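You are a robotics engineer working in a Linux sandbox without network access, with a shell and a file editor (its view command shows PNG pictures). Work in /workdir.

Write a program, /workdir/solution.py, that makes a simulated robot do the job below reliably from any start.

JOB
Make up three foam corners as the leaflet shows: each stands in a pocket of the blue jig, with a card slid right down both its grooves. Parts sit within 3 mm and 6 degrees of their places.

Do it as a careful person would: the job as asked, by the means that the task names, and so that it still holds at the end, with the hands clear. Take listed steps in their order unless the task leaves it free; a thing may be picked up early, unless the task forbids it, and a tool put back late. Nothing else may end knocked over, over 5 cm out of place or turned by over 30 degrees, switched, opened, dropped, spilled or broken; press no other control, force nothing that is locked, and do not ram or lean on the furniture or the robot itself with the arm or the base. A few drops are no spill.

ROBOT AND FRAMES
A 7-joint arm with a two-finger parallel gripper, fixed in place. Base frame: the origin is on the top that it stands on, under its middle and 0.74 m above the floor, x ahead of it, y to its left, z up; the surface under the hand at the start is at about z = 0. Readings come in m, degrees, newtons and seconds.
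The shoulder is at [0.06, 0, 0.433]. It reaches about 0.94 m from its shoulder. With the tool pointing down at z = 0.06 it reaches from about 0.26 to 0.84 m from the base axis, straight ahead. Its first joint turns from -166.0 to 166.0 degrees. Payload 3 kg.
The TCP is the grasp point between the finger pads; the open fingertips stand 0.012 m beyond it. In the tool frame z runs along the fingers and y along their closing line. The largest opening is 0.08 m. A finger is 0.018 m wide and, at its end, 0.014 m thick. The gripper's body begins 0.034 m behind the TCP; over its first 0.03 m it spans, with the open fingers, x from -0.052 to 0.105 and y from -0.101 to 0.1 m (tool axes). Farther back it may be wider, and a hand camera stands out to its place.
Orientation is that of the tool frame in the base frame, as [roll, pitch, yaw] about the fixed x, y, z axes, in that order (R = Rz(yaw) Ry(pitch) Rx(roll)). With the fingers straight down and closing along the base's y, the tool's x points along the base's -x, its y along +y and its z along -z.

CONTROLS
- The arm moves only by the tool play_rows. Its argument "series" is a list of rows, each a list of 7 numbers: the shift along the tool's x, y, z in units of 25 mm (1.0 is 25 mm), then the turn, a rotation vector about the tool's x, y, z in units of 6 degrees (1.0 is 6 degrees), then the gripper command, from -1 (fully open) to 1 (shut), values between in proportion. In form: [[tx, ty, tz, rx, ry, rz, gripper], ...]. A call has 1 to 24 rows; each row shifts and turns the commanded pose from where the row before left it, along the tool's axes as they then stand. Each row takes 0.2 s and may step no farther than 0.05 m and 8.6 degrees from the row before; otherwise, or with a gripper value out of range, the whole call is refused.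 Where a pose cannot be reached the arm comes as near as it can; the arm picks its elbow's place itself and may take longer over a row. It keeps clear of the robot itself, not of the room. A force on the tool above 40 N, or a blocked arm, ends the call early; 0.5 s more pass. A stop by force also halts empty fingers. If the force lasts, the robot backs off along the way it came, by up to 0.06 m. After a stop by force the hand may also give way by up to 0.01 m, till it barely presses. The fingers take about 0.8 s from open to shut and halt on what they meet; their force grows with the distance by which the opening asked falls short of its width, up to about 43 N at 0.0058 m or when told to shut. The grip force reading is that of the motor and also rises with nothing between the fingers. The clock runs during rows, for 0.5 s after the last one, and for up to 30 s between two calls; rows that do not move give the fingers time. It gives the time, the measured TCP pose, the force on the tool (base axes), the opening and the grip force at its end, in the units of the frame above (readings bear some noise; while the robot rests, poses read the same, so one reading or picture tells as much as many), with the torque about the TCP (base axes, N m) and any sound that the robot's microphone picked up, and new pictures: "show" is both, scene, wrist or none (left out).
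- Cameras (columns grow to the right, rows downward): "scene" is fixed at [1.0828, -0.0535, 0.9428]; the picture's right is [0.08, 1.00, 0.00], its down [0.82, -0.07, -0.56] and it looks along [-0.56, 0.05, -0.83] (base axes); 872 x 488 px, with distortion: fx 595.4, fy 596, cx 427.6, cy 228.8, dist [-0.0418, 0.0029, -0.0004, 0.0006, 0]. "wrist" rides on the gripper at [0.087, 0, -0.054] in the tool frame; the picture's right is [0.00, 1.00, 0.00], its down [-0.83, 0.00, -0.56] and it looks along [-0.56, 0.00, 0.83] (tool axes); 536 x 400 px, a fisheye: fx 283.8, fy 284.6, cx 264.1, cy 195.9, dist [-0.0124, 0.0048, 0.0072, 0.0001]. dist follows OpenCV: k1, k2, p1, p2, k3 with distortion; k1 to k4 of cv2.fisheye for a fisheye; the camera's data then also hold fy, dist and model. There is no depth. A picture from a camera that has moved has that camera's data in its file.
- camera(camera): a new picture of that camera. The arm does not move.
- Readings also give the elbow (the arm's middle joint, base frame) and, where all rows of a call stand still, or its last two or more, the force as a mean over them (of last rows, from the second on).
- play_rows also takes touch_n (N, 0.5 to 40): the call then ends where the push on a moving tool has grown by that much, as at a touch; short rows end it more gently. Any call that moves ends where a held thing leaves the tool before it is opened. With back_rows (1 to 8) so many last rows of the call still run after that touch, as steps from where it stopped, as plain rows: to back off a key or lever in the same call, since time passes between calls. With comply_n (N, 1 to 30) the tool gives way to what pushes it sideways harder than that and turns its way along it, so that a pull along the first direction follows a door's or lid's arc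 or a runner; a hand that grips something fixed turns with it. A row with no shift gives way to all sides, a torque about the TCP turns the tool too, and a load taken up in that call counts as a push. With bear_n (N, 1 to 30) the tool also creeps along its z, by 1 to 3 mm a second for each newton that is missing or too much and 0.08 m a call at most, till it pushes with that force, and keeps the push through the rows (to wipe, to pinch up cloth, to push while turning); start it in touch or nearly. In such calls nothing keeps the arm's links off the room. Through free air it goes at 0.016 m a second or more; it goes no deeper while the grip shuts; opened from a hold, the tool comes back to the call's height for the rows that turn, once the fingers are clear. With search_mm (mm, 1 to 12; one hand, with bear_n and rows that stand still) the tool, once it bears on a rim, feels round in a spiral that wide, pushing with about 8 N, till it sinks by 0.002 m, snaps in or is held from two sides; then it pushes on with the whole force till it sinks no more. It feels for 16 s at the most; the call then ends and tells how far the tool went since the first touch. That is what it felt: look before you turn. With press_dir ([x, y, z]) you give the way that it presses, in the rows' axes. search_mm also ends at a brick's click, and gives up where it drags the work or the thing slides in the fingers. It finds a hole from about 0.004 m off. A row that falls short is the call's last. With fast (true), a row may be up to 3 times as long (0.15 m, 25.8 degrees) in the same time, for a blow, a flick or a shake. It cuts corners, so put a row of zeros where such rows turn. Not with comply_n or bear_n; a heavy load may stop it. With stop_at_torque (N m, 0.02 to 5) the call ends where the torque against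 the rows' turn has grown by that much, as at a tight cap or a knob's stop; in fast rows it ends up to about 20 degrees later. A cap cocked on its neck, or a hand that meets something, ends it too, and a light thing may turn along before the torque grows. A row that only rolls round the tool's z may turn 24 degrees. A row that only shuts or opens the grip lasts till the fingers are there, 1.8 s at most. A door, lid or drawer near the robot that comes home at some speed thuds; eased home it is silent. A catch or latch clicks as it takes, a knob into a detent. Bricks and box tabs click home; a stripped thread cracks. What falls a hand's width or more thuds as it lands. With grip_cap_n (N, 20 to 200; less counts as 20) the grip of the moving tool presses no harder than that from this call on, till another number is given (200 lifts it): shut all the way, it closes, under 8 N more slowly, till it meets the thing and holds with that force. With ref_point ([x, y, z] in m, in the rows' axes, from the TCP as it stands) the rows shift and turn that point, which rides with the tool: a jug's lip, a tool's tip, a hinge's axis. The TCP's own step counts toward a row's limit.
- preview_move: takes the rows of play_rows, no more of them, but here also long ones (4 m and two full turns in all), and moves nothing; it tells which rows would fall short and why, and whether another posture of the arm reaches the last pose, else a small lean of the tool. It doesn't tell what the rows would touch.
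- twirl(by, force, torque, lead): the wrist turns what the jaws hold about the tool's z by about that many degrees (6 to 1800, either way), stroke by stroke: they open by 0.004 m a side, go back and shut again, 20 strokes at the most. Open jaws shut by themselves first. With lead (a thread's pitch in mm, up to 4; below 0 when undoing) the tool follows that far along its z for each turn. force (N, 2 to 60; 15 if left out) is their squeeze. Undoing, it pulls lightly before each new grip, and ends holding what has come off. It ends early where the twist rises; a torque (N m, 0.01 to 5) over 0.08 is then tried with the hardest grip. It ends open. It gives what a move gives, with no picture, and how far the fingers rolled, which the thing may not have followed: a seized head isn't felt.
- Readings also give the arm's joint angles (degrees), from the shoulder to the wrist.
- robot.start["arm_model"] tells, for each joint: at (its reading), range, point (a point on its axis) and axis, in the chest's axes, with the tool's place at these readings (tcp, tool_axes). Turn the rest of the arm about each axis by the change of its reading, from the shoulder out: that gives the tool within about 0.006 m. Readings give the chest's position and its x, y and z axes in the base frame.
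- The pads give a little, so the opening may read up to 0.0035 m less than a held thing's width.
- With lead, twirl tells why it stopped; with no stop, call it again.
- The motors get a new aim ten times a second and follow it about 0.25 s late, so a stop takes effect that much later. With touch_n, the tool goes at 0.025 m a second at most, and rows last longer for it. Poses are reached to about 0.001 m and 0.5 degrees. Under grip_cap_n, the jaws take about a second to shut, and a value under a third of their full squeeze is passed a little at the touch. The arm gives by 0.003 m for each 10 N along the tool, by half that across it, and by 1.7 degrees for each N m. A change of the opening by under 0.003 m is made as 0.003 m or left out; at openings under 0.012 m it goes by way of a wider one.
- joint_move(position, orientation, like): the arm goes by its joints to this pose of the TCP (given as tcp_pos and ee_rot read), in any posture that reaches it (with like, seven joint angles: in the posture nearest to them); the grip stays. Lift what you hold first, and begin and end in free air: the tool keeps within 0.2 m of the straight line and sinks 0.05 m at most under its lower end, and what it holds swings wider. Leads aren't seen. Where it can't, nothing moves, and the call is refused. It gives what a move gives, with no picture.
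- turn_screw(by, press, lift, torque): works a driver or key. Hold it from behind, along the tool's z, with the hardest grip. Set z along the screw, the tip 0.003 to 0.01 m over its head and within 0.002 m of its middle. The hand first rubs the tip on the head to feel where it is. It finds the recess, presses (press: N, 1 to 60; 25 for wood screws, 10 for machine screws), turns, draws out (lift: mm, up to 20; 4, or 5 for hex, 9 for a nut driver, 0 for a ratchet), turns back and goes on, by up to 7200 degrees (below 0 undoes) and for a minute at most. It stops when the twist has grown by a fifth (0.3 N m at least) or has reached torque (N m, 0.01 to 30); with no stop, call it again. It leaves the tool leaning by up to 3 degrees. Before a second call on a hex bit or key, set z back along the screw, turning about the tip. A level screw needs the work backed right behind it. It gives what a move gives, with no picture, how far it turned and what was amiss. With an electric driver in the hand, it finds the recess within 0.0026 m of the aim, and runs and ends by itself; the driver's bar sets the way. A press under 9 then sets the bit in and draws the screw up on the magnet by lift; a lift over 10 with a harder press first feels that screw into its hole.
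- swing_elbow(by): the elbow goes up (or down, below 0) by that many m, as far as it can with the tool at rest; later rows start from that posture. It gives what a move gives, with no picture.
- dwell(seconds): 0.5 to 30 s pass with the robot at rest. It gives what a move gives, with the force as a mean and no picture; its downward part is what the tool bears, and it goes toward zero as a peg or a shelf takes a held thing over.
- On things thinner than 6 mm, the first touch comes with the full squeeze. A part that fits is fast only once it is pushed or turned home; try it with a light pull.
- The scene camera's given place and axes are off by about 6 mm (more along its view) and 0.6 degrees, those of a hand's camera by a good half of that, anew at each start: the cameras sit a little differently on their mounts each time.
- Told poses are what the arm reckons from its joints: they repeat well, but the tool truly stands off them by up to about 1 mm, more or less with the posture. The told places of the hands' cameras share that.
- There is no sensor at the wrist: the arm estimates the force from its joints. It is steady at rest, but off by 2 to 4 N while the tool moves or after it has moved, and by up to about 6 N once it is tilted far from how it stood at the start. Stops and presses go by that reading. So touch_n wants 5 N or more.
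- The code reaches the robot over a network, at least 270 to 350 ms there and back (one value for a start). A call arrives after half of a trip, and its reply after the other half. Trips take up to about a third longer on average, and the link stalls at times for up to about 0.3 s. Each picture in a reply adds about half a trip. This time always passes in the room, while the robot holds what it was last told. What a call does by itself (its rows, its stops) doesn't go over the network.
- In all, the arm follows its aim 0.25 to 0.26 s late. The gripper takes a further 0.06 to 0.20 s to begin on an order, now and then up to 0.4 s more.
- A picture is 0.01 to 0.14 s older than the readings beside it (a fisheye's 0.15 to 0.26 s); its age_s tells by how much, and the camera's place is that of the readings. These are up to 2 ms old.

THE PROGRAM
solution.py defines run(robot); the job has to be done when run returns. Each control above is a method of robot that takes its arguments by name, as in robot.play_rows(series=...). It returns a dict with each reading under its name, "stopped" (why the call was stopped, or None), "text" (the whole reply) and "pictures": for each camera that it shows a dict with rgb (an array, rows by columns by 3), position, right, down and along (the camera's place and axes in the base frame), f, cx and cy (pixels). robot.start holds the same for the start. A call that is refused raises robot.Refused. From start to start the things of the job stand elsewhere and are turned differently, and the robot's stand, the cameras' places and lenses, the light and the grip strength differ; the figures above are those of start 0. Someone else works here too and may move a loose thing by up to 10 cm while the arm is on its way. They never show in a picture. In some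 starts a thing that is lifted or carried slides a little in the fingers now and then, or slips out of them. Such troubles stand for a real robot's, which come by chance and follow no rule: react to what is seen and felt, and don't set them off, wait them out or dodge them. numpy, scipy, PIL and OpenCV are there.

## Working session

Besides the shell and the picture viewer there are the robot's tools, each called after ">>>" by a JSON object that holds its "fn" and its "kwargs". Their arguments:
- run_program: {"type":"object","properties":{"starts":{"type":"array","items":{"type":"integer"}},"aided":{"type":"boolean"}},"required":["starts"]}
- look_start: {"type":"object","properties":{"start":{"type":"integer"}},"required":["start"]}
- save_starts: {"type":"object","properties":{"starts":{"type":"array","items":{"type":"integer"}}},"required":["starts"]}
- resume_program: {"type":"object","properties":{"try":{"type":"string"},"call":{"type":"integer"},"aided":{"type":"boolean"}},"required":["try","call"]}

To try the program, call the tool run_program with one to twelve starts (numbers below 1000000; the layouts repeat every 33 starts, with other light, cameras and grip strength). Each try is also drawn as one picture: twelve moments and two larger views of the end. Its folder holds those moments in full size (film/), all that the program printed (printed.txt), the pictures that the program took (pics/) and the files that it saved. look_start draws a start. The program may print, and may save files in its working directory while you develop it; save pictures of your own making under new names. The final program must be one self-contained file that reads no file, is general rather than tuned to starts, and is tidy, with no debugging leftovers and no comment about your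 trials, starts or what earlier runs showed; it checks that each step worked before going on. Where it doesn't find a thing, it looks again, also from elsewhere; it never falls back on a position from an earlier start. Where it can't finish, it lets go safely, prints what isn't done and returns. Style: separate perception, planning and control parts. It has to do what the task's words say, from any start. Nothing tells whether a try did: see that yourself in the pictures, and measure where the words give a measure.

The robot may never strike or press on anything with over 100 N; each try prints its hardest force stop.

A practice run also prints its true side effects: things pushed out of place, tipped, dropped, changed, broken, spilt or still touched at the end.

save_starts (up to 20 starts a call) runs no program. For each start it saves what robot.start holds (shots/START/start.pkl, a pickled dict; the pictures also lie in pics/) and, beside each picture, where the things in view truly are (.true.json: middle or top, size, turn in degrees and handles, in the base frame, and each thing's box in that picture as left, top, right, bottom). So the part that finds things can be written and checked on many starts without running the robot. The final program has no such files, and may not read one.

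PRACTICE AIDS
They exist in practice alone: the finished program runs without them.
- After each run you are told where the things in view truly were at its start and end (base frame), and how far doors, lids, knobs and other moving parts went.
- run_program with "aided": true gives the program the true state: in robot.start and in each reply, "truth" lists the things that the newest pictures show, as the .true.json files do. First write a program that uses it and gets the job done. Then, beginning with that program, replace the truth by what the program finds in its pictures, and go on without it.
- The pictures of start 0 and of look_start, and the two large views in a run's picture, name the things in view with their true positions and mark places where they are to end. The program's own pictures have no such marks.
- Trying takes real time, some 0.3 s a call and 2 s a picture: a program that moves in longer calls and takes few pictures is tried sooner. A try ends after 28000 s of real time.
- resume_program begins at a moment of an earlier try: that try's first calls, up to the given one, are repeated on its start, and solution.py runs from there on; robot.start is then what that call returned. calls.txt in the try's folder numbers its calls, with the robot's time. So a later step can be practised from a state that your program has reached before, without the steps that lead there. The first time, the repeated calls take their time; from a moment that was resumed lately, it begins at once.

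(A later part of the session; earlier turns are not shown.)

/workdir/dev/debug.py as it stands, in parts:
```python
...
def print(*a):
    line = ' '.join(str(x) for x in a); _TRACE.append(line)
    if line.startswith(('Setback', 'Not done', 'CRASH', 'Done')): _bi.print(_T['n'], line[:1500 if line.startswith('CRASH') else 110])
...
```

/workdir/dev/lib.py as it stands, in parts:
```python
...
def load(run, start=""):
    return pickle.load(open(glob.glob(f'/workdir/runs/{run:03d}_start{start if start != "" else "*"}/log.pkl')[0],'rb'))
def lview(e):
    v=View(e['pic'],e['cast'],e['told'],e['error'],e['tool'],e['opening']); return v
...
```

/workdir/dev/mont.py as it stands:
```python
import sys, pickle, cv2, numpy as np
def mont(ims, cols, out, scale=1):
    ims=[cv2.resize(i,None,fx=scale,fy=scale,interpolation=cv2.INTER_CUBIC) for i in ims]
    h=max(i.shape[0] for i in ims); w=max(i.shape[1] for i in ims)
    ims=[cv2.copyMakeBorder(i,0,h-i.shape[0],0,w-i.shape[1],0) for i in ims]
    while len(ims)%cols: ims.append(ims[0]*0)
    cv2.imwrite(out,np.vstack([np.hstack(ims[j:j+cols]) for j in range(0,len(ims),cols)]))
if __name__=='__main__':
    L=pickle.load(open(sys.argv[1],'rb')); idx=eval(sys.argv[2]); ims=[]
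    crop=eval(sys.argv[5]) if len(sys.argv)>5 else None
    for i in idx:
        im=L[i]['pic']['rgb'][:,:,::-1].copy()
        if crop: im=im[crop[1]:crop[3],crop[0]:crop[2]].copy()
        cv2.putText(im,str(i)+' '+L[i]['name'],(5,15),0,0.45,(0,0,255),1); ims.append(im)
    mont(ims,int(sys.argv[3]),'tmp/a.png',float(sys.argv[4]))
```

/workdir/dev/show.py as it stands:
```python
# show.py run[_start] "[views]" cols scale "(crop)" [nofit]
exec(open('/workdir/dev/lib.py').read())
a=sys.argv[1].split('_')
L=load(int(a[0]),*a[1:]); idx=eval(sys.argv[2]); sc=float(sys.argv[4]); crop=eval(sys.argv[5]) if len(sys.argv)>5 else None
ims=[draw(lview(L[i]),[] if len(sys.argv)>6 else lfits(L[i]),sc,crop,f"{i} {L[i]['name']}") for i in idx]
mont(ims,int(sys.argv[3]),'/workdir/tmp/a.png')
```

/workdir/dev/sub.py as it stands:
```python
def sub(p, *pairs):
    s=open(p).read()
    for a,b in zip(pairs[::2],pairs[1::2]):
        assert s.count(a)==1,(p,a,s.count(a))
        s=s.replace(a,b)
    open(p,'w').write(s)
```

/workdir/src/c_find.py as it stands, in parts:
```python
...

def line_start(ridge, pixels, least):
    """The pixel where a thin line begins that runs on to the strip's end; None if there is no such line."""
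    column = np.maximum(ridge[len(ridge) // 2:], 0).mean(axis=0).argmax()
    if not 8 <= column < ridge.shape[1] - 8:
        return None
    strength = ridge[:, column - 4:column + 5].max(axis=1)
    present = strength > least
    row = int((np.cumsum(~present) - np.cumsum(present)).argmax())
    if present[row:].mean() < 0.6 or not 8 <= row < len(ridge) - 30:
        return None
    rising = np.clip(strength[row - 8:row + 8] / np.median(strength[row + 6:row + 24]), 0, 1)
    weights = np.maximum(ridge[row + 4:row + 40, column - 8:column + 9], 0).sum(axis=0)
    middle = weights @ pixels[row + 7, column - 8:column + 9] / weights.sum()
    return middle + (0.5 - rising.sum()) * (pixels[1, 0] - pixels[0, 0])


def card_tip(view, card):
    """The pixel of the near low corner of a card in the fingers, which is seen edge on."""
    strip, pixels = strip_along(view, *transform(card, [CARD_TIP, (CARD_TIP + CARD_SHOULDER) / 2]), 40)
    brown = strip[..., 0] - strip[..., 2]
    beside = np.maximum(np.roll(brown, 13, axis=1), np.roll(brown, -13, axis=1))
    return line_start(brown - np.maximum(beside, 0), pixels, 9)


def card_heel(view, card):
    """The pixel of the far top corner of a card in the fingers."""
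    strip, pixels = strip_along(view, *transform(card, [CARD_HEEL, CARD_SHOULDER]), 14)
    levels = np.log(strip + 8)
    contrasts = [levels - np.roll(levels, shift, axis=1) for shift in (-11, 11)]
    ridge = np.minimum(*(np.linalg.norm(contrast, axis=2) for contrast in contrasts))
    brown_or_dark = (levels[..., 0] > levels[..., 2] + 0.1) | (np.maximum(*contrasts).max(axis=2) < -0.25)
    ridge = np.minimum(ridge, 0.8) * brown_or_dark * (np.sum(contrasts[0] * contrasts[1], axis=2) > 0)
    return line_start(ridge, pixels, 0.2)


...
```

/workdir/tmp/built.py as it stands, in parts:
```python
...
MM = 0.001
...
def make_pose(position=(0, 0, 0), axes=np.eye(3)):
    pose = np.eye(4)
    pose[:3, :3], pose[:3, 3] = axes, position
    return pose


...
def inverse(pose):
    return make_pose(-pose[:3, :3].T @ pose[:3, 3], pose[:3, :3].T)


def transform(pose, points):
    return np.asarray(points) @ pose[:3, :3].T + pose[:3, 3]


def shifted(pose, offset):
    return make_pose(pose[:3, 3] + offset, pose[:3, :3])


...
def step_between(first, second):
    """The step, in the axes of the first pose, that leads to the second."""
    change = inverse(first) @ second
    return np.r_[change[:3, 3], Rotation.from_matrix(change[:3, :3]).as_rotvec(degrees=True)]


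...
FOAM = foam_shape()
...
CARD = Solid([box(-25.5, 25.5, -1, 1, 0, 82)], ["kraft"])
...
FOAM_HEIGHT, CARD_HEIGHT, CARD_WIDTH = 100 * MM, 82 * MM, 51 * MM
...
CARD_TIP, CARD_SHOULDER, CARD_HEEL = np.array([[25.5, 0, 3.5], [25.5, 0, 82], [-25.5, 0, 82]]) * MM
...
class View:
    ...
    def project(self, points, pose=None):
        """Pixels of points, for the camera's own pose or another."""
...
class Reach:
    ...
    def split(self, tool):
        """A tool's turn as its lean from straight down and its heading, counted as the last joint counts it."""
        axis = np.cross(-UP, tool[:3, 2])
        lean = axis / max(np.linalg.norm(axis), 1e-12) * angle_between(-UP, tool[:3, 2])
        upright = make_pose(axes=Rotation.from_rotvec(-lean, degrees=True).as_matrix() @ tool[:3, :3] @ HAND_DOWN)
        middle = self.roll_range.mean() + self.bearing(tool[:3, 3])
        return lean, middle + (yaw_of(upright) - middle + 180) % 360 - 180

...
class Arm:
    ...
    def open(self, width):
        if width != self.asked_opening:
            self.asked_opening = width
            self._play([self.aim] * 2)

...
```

View /workdir/tmp/a.png

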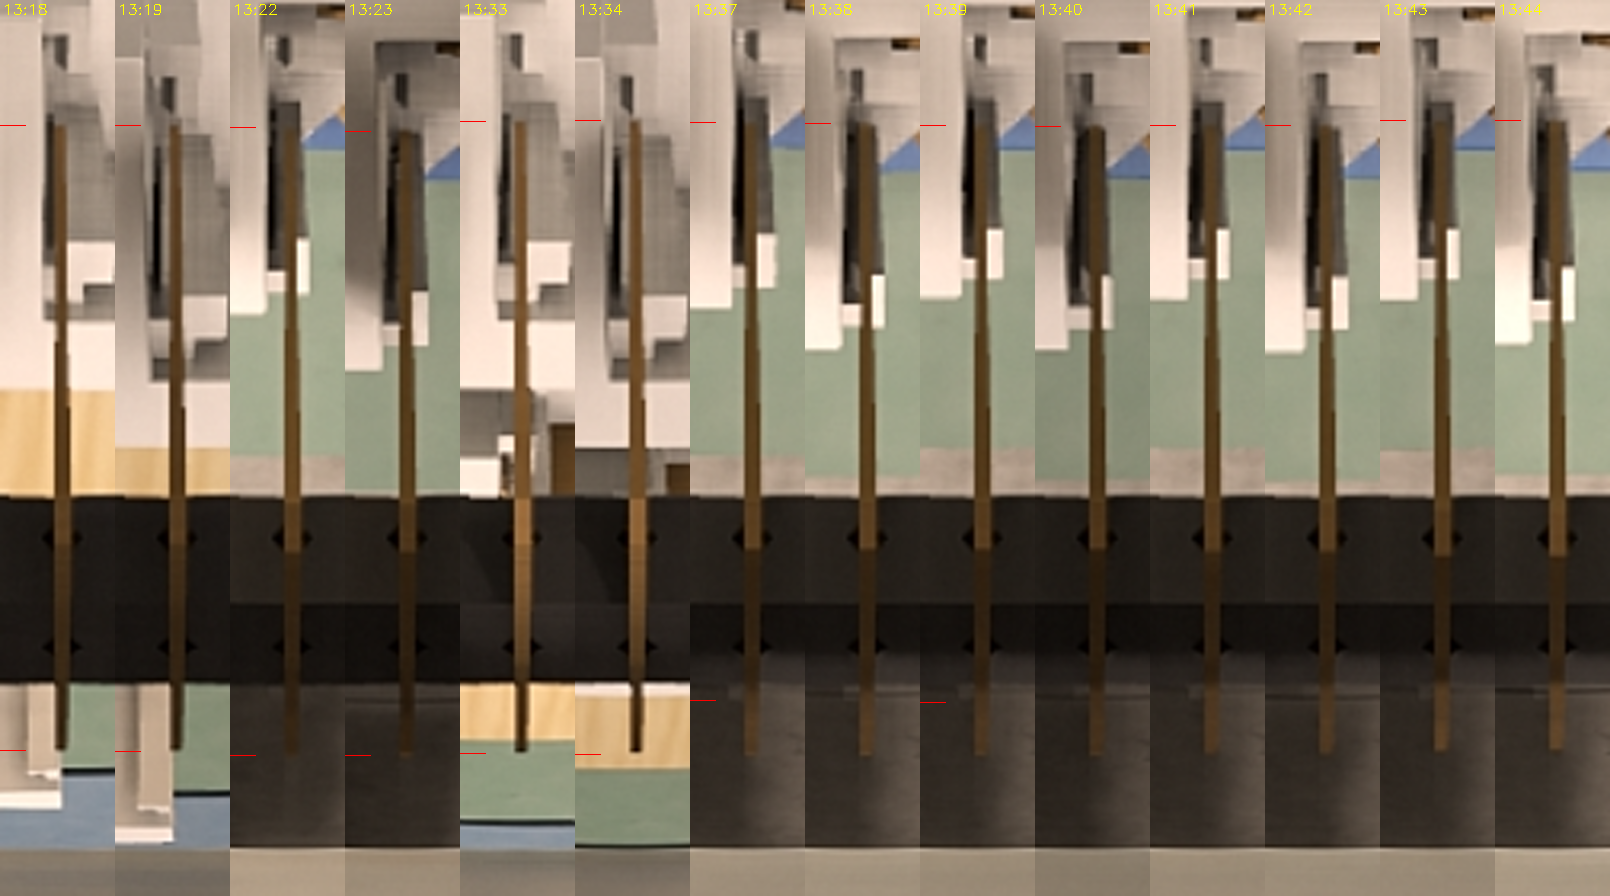

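```bash
cd /workdir && cat > tmp/e.py <<'EOF'
exec(open('dev/sub.py').read())
sub('src/c_find.py',
'''    levels = np.log(strip + 8)
    contrasts = [levels - np.roll(levels, shift, axis=1) for shift in (-11, 11)]
    ridge = np.minimum(*(np.linalg.norm(contrast, axis=2) for contrast in contrasts))
    brown_or_dark = (levels[..., 0] > levels[..., 2] + 0.1) | (np.maximum(*contrasts).max(axis=2) < -0.25)
    ridge = np.minimum(ridge, 0.8) * brown_or_dark * (np.sum(contrasts[0] * contrasts[1], axis=2) > 0)
    return line_start(ridge, pixels, 0.2)
''',
'''    levels = np.log(strip + 8)
    brown, dark = ridge_of(levels[..., 0] - levels[..., 2], 10), ridge_of(-levels[..., 1], 10)
    return line_start(np.minimum(np.maximum(brown, 0.4 * dark), 0.3), pixels, 0.12)
''',
'''    brown = strip[..., 0] - strip[..., 2]
    beside = np.maximum(np.roll(brown, 13, axis=1), np.roll(brown, -13, axis=1))
    return line_start(brown - np.maximum(beside, 0), pixels, 9)
''',
'''    return line_start(ridge_of(np.maximum(strip[..., 0] - strip[..., 2], 0), 13), pixels, 9)
''',
'''def line_start(''',
'''def ridge_of(values, distance):
    """How far each value of a strip exceeds those at a distance on either side of it."""
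    return values - np.maximum(np.roll(values, distance, axis=1), np.roll(values, -distance, axis=1))


def line_start(''')
EOF
python3 tmp/e.py
cat > dev/tcard2.py <<'EOF'
# residuals of tip and heel against the truth, corrected by the foam's error in the same picture
exec(open('/workdir/dev/lib.py').read())
for arg in sys.argv[1:]:
    run,st=arg.split('_'); L=load(int(run),st); R=[]
    for i,e in enumerate(L):
        if e['cam']=='wrist' and any(f['name']=='kraft facing card' for f in e['fits']) and e['opening']<0.003:
            v=lview(e)
            cs=[t for t in e['truth'] or [] if 'kraft' in t['name']]
            held=inverse(make_pose((0,0,CARD_HEIGHT-8*MM),np.diag([1.,-1,-1])))
            card=v.tool@held
            tip,heel=card_tip(v,card),card_heel(v,card)
            c=transform(card,CARD.middle); t=min(cs,key=lambda t:np.linalg.norm(c-t['centre']))
            true=shifted(card,t['centre']-c)
            ff=[f for f in e['fits'] if 'foam' in f['name']]
            fe=np.zeros(3)
            if ff:
                fc=transform(ff[0]['pose'],FOAM.middle); ft=min([t for t in e['truth'] if 'foam' in t['name']],key=lambda t:np.linalg.norm(fc-t['centre'])); fe=fc-ft['centre']
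            p=v.project(transform(shifted(true,fe),[CARD_TIP,CARD_HEEL]))
            R.append([*(step_between(card,true)[:3]*1e3),*(fe@card[:3,:3]*1e3),*(tip-p[0] if tip is not None else [np.nan]*2),heel[1]-p[1,1] if heel is not None else np.nan])
            if len(sys.argv)==2: print(i,np.array(R[-1]))
    R=np.array(R); print(arg,len(R),'true-nominal, foam err, tip uv, heel v\n  mean',np.nanmean(R,0),'\n  std ',np.nanstd(R,0),'nan',np.isnan(R).sum(0)[-2:])
EOF
python3 dev/tcard2.py 15_13 15_4 15_0 15_12 14_26 14_13
```

```text
15_13 19 true-nominal, foam err, tip uv, heel v
  mean [ 0.4  -0.1   0.56 -0.55 -0.21 -0.54 -0.68  0.11 -1.68] 
  std  [0.41 0.33 0.41 0.37 0.43 0.26 1.07 0.63 4.83] nan [0 0]
15_4 10 true-nominal, foam err, tip uv, heel v
  mean [ 0.24 -0.2   0.45 -0.3  -0.    0.06 -0.25 -0.98 -0.57] 
  std  [0.23 0.28 0.37 0.5  0.5  0.18 1.31 1.13 1.45] nan [0 0]
15_0 12 true-nominal, foam err, tip uv, heel v
  mean [ 0.27  0.04 -0.46 -0.22 -0.72  0.36  0.77  1.18 -0.62] 
  std  [0.51 0.28 1.29 0.36 0.45 0.16 1.34 1.19 1.6 ] nan [0 0]
15_12 12 true-nominal, foam err, tip uv, heel v
  mean [ 0.16 -0.2  -0.2  -0.93  0.08 -0.25  0.38 -0.26 -2.48] 
  std  [0.47 0.51 0.51 0.4  0.83 0.14 1.12 0.86 0.86] nan [0 0]
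14_26 12 true-nominal, foam err, tip uv, heel v
  mean [-0.36  0.41  0.66 -0.48 -0.69 -0.21 -0.06  0.29 -1.18] 
  std  [1.05 0.38 0.35 0.67 0.32 0.22 0.78 1.23 0.76] nan [0 0]/workdir/dev/tcard2.py:21: RuntimeWarning: Mean of empty slice
  R=np.array(R); print(arg,len(R),'true-nominal, foam err, tip uv, heel v\n  mean',np.nanmean(R,0),'\n  std ',np.nanstd(R,0),'nan',np.isnan(R).sum(0)[-2:])
numpy/lib/_nanfunctions_impl.py:2015: RuntimeWarning: Degrees of freedom <= 0 for slice.
  var = nanvar(a, axis=axis, dtype=dtype, out=out, ddof=ddof,
Traceback (most recent call last):
  File "/workdir/dev/tcard2.py", line 21, in <module>
    R=np.array(R); print(arg,len(R),'true-nominal, foam err, tip uv, heel v\n  mean',np.nanmean(R,0),'\n  std ',np.nanstd(R,0),'nan',np.isnan(R).sum(0)[-2:])
                                                                                                                                     ~~~~~~~~~~~~~~~~~~^^^^^
IndexError: invalid index to scalar variable.
```

```bash
cd /workdir && python3 dev/tcard2.py 15_13; python3 dev/tcard2.py 15_0; python3 dev/tcard2.py 14_26
```

```text
18 [-0.04 -0.17  0.2  -0.44 -0.85 -0.91 -2.23  0.72 -0.58]
19 [-0.16  0.25  0.5  -0.66 -0.99 -0.74 -1.33 -0.35 -1.71]
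22 [ 0.15 -0.58  0.59 -0.8  -0.3  -0.61 -1.88  0.42  0.23]
23 [-0.13 -0.12  1.4  -0.66 -0.43 -0.65 -1.12  0.87 -1.22]
33 [ 0.61  0.21  0.3  -0.76 -0.96 -0.49 -1.54 -0.31 -0.58]
34 [ 1.18 -0.23  0.69 -0.79 -0.98 -0.71 -2.3   0.22 -0.36]
37 [ 0.98 -0.38  1.5  -0.31 -0.1  -0.56 -1.05  0.47 -1.01]
38 [ 0.21 -0.29  0.6  -0.11 -0.   -0.52 -0.76  0.53  0.67]
39 [ 0.24 -0.25  0.7  -0.84 -0.35 -0.48 -1.22 -0.44 -0.5 ]
40 [ 0.79 -0.13  0.9  -0.99 -0.22 -0.71 -0.96  0.65 -0.01]
41 [ 0.44 -0.47  1.1  -1.15  0.05 -0.74 -1.07 -0.76 -1.3 ]
42 [-0.06 -0.25  0.5  -1.23  0.11 -0.72 -0.36 -1.32 -0.61]
43 [ 0.6  -0.47  0.2  -0.52  0.23 -0.56 -0.62 -0.05  0.53]
44 [ 0.57 -0.34  0.4  -0.35  0.08 -0.67 -0.61  0.08  0.41]
45 [ 0.73 -0.21  0.2  -0.37  0.37 -0.69  0.23 -0.59  0.83]
46 [ 0.79  0.58  0.   -0.44  0.36 -0.52  1.77 -0.51  0.51]
47 [  0.45   0.53   0.     0.     0.     0.     1.1    0.81 -21.72]
48 [ 0.6   0.37  0.4   0.    0.    0.    0.86  0.68 -2.43]
49 [-0.34  0.07  0.4   0.    0.    0.    0.25  0.95 -3.14]
15_13 19 true-nominal, foam err, tip uv, heel v
  mean [ 0.4  -0.1   0.56 -0.55 -0.21 -0.54 -0.68  0.11 -1.68] 
  std  [0.41 0.33 0.41 0.37 0.43 0.26 1.07 0.63 4.83] nan [0 0]
17 [-0.54  0.36 -3.   -0.36 -0.94  0.29  0.79 -0.42 -0.03]
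18 [ 0.13 -0.15 -3.4  -0.39 -1.29  0.23 -1.11  2.6   2.1 ]
21 [ 0.06  0.31 -0.   -0.02 -0.1   0.51  2.7   1.27 -0.74]
22 [ 0.2  -0.21  0.8  -0.27  0.04  0.25  1.9   1.02 -2.38]
32 [-0.6   0.45 -0.   -0.11 -0.61  0.37  1.82 -1.04 -0.17]
33 [-0.01 -0.22 -0.4   0.46 -0.78  0.56 -0.05  2.98  0.91]
36 [ 0.94  0.25 -0.1   0.   -0.53  0.48  1.88  1.53 -2.72]
37 [ 0.46  0.42 -0.2  -0.09 -0.74  0.2   1.6   1.06 -2.35]
47 [ 0.64 -0.39  0.   -0.15 -1.36  0.52 -1.53  0.7   0.51]
48 [ 0.4  -0.14 -0.5  -0.01 -1.4   0.61 -1.09  3.01  1.52]
51 [ 1.24 -0.17  0.71 -1.   -0.47  0.19  1.03  0.72 -1.91]
52 [ 0.37 -0.03  0.6  -0.72 -0.45  0.15  1.37  0.68 -2.22]
15_0 12 true-nominal, foam err, tip uv, heel v
  mean [ 0.27  0.04 -0.46 -0.22 -0.72  0.36  0.77  1.18 -0.62] 
  std  [0.51 0.28 1.29 0.36 0.45 0.16 1.34 1.19 1.6 ] nan [0 0]
18 [-1.38  0.39  0.9   0.64 -0.29 -0.65  0.47  2.13 -0.49]
19 [-2.2  -0.03  0.71  0.73 -0.19 -0.63 -0.09  1.77 -0.49]
22 [-0.6   0.3   1.1  -1.14 -0.6  -0.27 -0.02 -1.17 -1.38]
23 [ 0.06  1.11  0.5  -1.28 -0.66 -0.18  1.62  0.12  0.21]
33 [-1.31  0.19 -0.2   0.19 -0.51 -0.   -0.46  1.39 -0.71]
34 [-1.61 -0.2   0.5  -0.01 -0.65 -0.15 -1.6   0.87 -2.05]
37 [-0.3   0.87  1.2  -0.93 -1.31 -0.   -0.42 -1.58 -1.78]
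38 [ 0.24  0.46  0.8  -0.94 -1.24 -0.05 -1.06 -0.19 -0.57]
48 [ 1.19  0.32  0.89 -0.88 -0.66 -0.28  0.12  0.95 -2.  ]
49 [ 1.29  0.    0.5  -1.01 -0.48  0.02 -0.22  1.17 -1.94]
52 [ 0.43  0.78  0.4  -0.58 -0.83 -0.26  0.52 -0.35 -0.79]
53 [-0.09  0.76  0.6  -0.51 -0.89 -0.09  0.37 -1.6  -2.14]
14_26 12 true-nominal, foam err, tip uv, heel v
  mean [-0.36  0.41  0.66 -0.48 -0.69 -0.21 -0.06  0.29 -1.18] 
  std  [1.05 0.38 0.35 0.67 0.32 0.22 0.78 1.23 0.76] nan [0 0]
```

```bash
cd /workdir && grep -n -E "Setback|STOP|VIEW" runs/015_start4/trace.txt | cut -c1-200 | tail -32; ls runs/015_start4 runs/015_start4/film; cat runs/015_start4/printed.txt | tail
```

```text
209:   VIEW 29 wrist
215:   VIEW 30 wrist
222:   VIEW 31 wrist
228:129 278s move<pick_card<face_wall n4 p[ 33.  405.7 178.2] r[179.8, 0.1, 1.3] w0.0 F[0.9, -0.6, -1.9] q[ 60  11  30 154 -19  17 -74] STOP stopped in row 4: the held thing left the tool; the command
229:Setback: stopped in row 4: the held thing left the tool; the commanded pose is now the measured one.
235:   VIEW 32 wrist
240:Setback: the slot holds no card.
246:   VIEW 33 wrist
256:   VIEW 34 wrist
261:   VIEW 35 wrist
273:   VIEW 36 wrist
280:   VIEW 37 wrist
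290:   VIEW 38 wrist
295:   VIEW 39 wrist
307:   VIEW 40 wrist
313:   VIEW 41 wrist
319:   VIEW 42 wrist
327:   VIEW 43 wrist
333:   VIEW 44 wrist
338:   VIEW 45 wrist
342:201 417s feel<lower_corner<seat_corner n6 p[398.2 168.3 124.7] r[179.2, 19.8, -104.2] w18.4 F[1.5, -1.2, -0.6] q[  13   20   18  149  100    9 -146] STOP stopped in row 6: the force on the tool ch
344:   VIEW 46 wrist
350:   VIEW 47 wrist
357:   VIEW 48 wrist
368:   VIEW 49 wrist
373:   VIEW 50 wrist
385:   VIEW 51 wrist
389:Setback: no card is left in the stand.
391:Setback: no card is left in the stand.
394:Setback: no card is left in the stand.
397:Setback: no card is left in the stand.
400:Setback: no card is left in the stand.
runs/015_start4:
calls.txt
film
film.png
log.pkl
pics
printed.txt
solution.py
trace.txt

runs/015_start4/film:
00_0s.png
01_19s.png
02_49s.png
03_76s.png
04_99s.png
05_130s.png
06_163s.png
07_206s.png
08_259s.png
09_321s.png
10_400s.png
11_482s.png
129 Setback: stopped in row 4: the held thing left the tool; the commanded pose is now the measured one.
137 Setback: the slot holds no card.
229 Setback: no card is left in the stand.
230 Setback: no card is left in the stand.
232 Setback: no card is left in the stand.
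234 Setback: no card is left in the stand.
236 Setback: no card is left in the stand.
```

```bash
cd /workdir && python3 dev/show.py 15_4 "[31,32,33,36]" 2 1.5 None nofit
```

```text
(no output)
```

View /workdir/tmp/a.png

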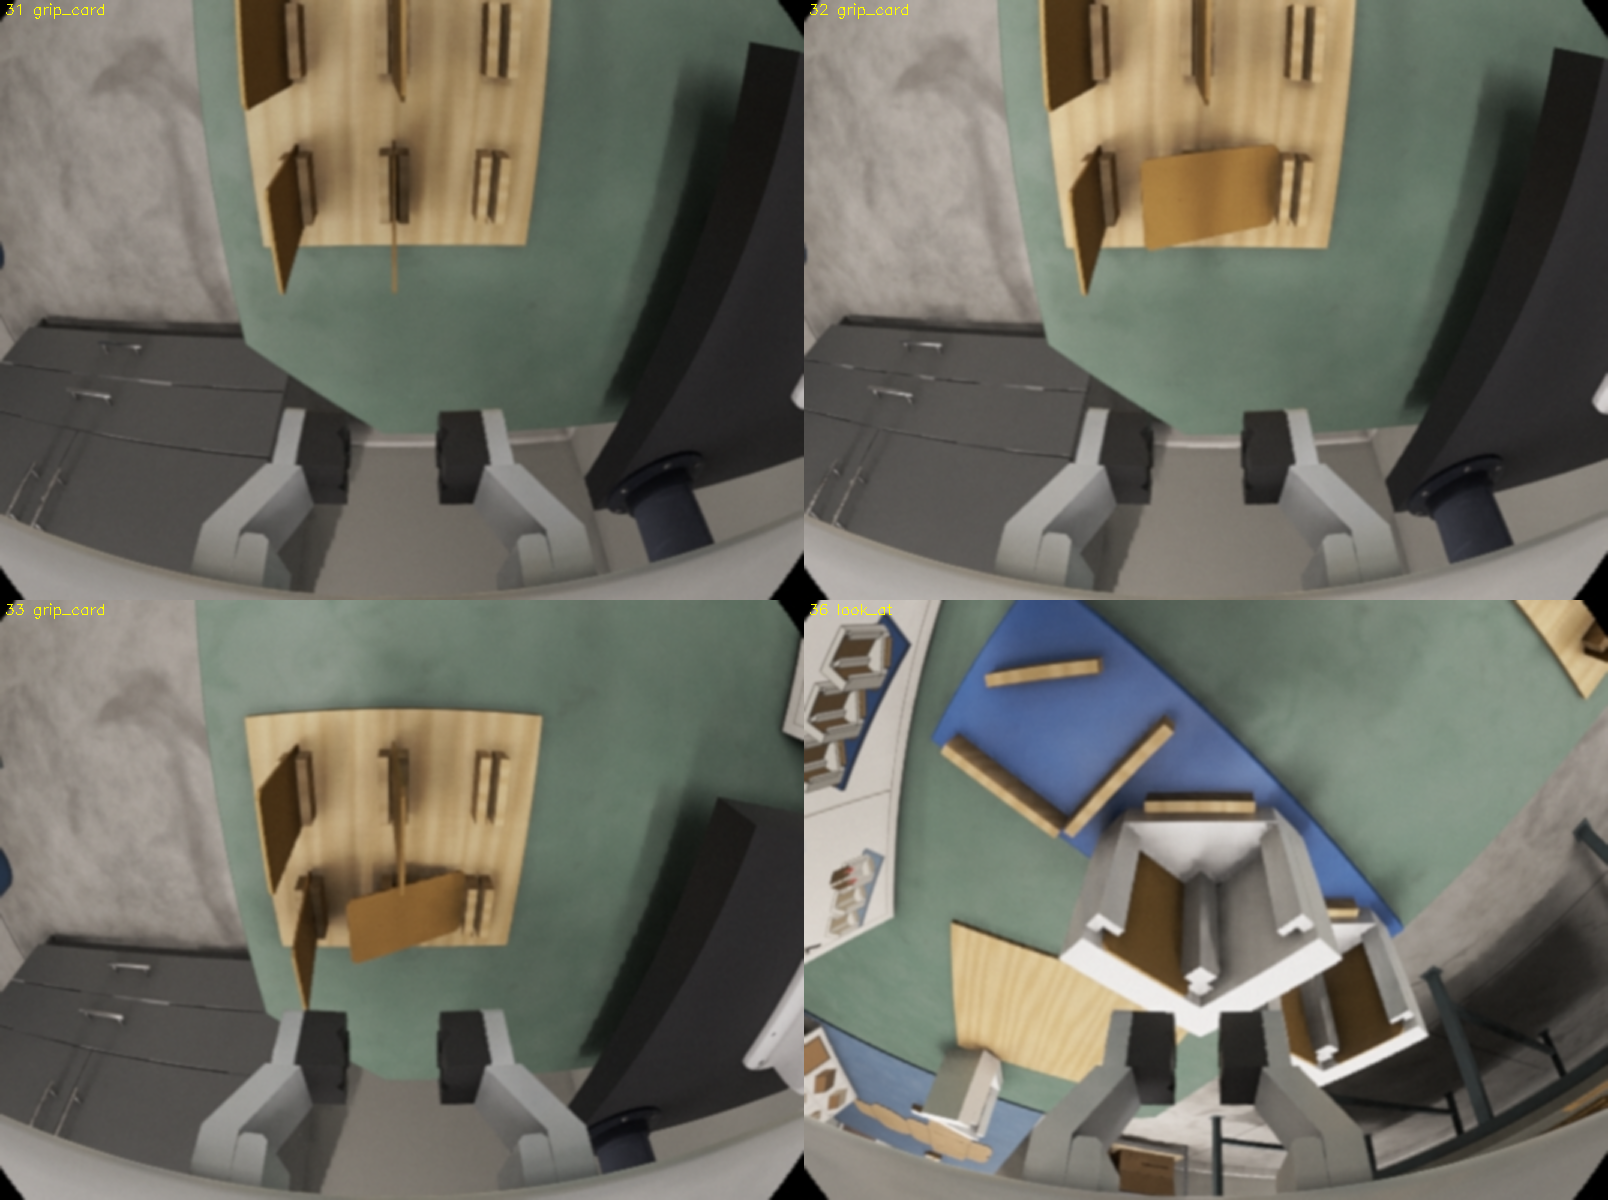

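```bash
cd /workdir && python3 - <<'EOF'
exec(open('dev/lib.py').read())
L=load(15,4)
for t in L[32]['truth']: print(t)
EOF
cat runs/015_start0/calls.txt | head -5; grep -E "OFFSET" runs/015_start0/trace.txt runs/015_start12/trace.txt runs/014_start26/trace.txt | cut -c1-160
```

```text
{'name': 'corner jig', 'centre': [0.402, 0.306, 0.015], 'size': [0.345, 0.12, 0.03], 'yaw': -105.0, 'tilt': 0, 'foot_top_z': [0.0, 0.03]}
{'name': 'grooved foam corner', 'centre': [0.858, 0.231, 0.055], 'size': [0.09, 0.09, 0.1], 'yaw': 144.0, 'tilt': 7, 'foot_top_z': [0.0, 0.11]}
{'name': 'kraft facing card', 'centre': [0.118, 0.443, 0.047], 'size': [0.051, 0.002, 0.082], 'yaw': 180.0, 'tilt': 0, 'foot_top_z': [0.006, 0.088]}
{'name': 'kraft facing card', 'centre': [0.118, 0.386, 0.047], 'size': [0.051, 0.002, 0.082], 'yaw': -179.0, 'tilt': 3, 'foot_top_z': [0.006, 0.088]}
{'name': 'grooved foam corner', 'centre': [0.426, 0.414, 0.064], 'size': [0.09, 0.09, 0.1], 'yaw': -105.0, 'tilt': 0, 'foot_top_z': [0.014, 0.114]}
{'name': 'kraft facing card', 'centre': [0.422, 0.44, 0.073], 'size': [0.051, 0.002, 0.082], 'yaw': 165.0, 'tilt': 0, 'foot_top_z': [0.032, 0.114]}
{'name': 'kraft facing card', 'centre': [0.034, 0.439, 0.047], 'size': [0.051, 0.002, 0.082], 'yaw': -179.0, 'tilt': 3, 'foot_top_z': [0.006, 0.088]}
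{'name': 'grooved foam corner', 'centre': [0.399, 0.304, 0.064], 'size': [0.09, 0.09, 0.1], 'yaw': -105.0, 'tilt': 0, 'foot_top_z': [0.014, 0.114]}
{'name': 'kraft facing card', 'centre': [0.034, 0.377, 0.024], 'size': [0.051, 0.002, 0.082], 'yaw': -179.0, 'tilt': 115, 'foot_top_z': [0.006, 0.043]}
{'name': 'kraft facing card', 'centre': [0.446, 0.398, 0.073], 'size': [0.051, 0.002, 0.082], 'yaw': 75.0, 'tilt': 0, 'foot_top_z': [0.032, 0.114]}
{'name': 'card stand', 'centre': [0.077, 0.387, 0.012], 'size': [0.17, 0.17, 0.024], 'yaw': -179.0, 'tilt': 0, 'foot_top_z': [0.0, 0.024]}
1 0.9 s play_rows
2 2.1 s play_rows
3 6.6 s play_rows
4 7.6 s play_rows
5 11.1 s play_rows
runs/015_start0/trace.txt:OFFSET [-0.1 -0.6  0.4] [-0.1  0.  -0.4] [None, None]
runs/015_start0/trace.txt:OFFSET [-0.5 -0.8  0.3] [-0.1 -0.  -0.6] [np.float64(-0.0020000000000000018), None]
runs/015_start0/trace.txt:OFFSET [-0.3 -1.4  0.3] [-0.2 -0.  -0.5] [np.float64(-0.0020000000000000018), np.float64(-0.0010000000000000009)]
runs/015_start0/trace.txt:OFFSET [ 0.  -0.8  0.4] [-0.2  0.  -0.1] [None, None]
runs/015_start0/trace.txt:OFFSET [-0.8 -1.4  0.5] [-0.2 -0.  -0. ] [np.float64(-0.0020000000000000018), None]
runs/015_start0/trace.txt:OFFSET [-0.7 -1.3  0.1] [-0.3 -0.1 -0.1] [np.float64(-0.0020000000000000018), np.float64(-0.0010000000000000009)]
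runs/015_start0/trace.txt:OFFSET [ 0.8 -0.5  1.1] [-0.2  0.   0.3] [None, None]
runs/015_start0/trace.txt:OFFSET [ 0.2 -1.5  1.4] [-0.3 -0.2 -0.2] [np.float64(-0.0020000000000000018), None]
runs/015_start0/trace.txt:OFFSET [ 0.6 -0.8  1.2] [-0.3 -0.3  0. ] [np.float64(-0.0020000000000000018), np.float64(-0.0010000000000000009)]
runs/015_start12/trace.txt:OFFSET [0.5 0.4 0.2] [-0.  -0.3 -0.6] [None, None]
runs/015_start12/trace.txt:OFFSET [-0.6 -2.   0.1] [ 0.1 -0.2  0.1] [None, None]
runs/015_start12/trace.txt:OFFSET [-1.2 -2.2 -0.1] [-0.   0.1  0.1] [None, np.float64(-0.0020000000000000018)]
runs/015_start12/trace.txt:OFFSET [ 0.2 -0.3  0.5] [0.  0.1 0.3] [None, None]
runs/015_start12/trace.txt:OFFSET [-0.4 -1.1  0.4] [0.1 0.2 0.2] [np.float64(-0.0030000000000000027), None]
runs/015_start12/trace.txt:OFFSET [ 0.3 -1.2  0.3] [-0.1 -0.  -0.1] [np.float64(-0.0020000000000000018), np.float64(-0.0020000000000000018)]
runs/015_start12/trace.txt:OFFSET [ 0.4 -1.7  0.7] [-0.  -0.3 -0.3] [None, None]
runs/015_start12/trace.txt:OFFSET [-0.4 -2.2  0.9] [ 0.  -0.1 -0.2] [np.float64(-0.0020000000000000018), None]
runs/015_start12/trace.txt:OFFSET [-0.3 -2.2  0.9] [-0.2 -0.2 -0.4] [np.float64(-0.0020000000000000018), np.float64(-0.0030000000000000027)]
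runs/014_start26/trace.txt:OFFSET [ 0.6 -0.5  0.4] [-0.1  0.1  0.4] [None, None]
runs/014_start26/trace.txt:OFFSET [1.6 0.3 0.4] [0.1 0.2 0.1] [np.float64(-0.0020000000000000018), None]
runs/014_start26/trace.txt:OFFSET [1.8 0.4 0.3] [ 0.   0.1 -0.1] [np.float64(-0.0020000000000000018), np.float64(-0.008000000000000007)]
runs/014_start26/trace.txt:OFFSET [-0.2  0.1  0.6] [0.1 0.2 0.3] [None, None]
runs/014_start26/trace.txt:OFFSET [1.4 0.4 0.6] [ 0.   0.1 -0.1] [np.float64(-0.0020000000000000018), None]
runs/014_start26/trace.txt:OFFSET [1.6 0.3 0.4] [-0.1  0.  -0.2] [np.float64(-0.0020000000000000018), np.float64(-0.0020000000000000018)]
runs/014_start26/trace.txt:OFFSET [-0.   0.8  0.2] [-0.2  0.1  0.1] [None, None]
runs/014_start26/trace.txt:OFFSET [-0.3  0.  -0.1] [-0.2 -0.1  0. ] [np.float64(-0.0020000000000000018), None]
runs/014_start26/trace.txt:OFFSET [-0.1 -0.1 -0.5] [-0.3 -0.1  0.3] [np.float64(-0.0020000000000000018), np.float64(-0.0020000000000000018)]
```

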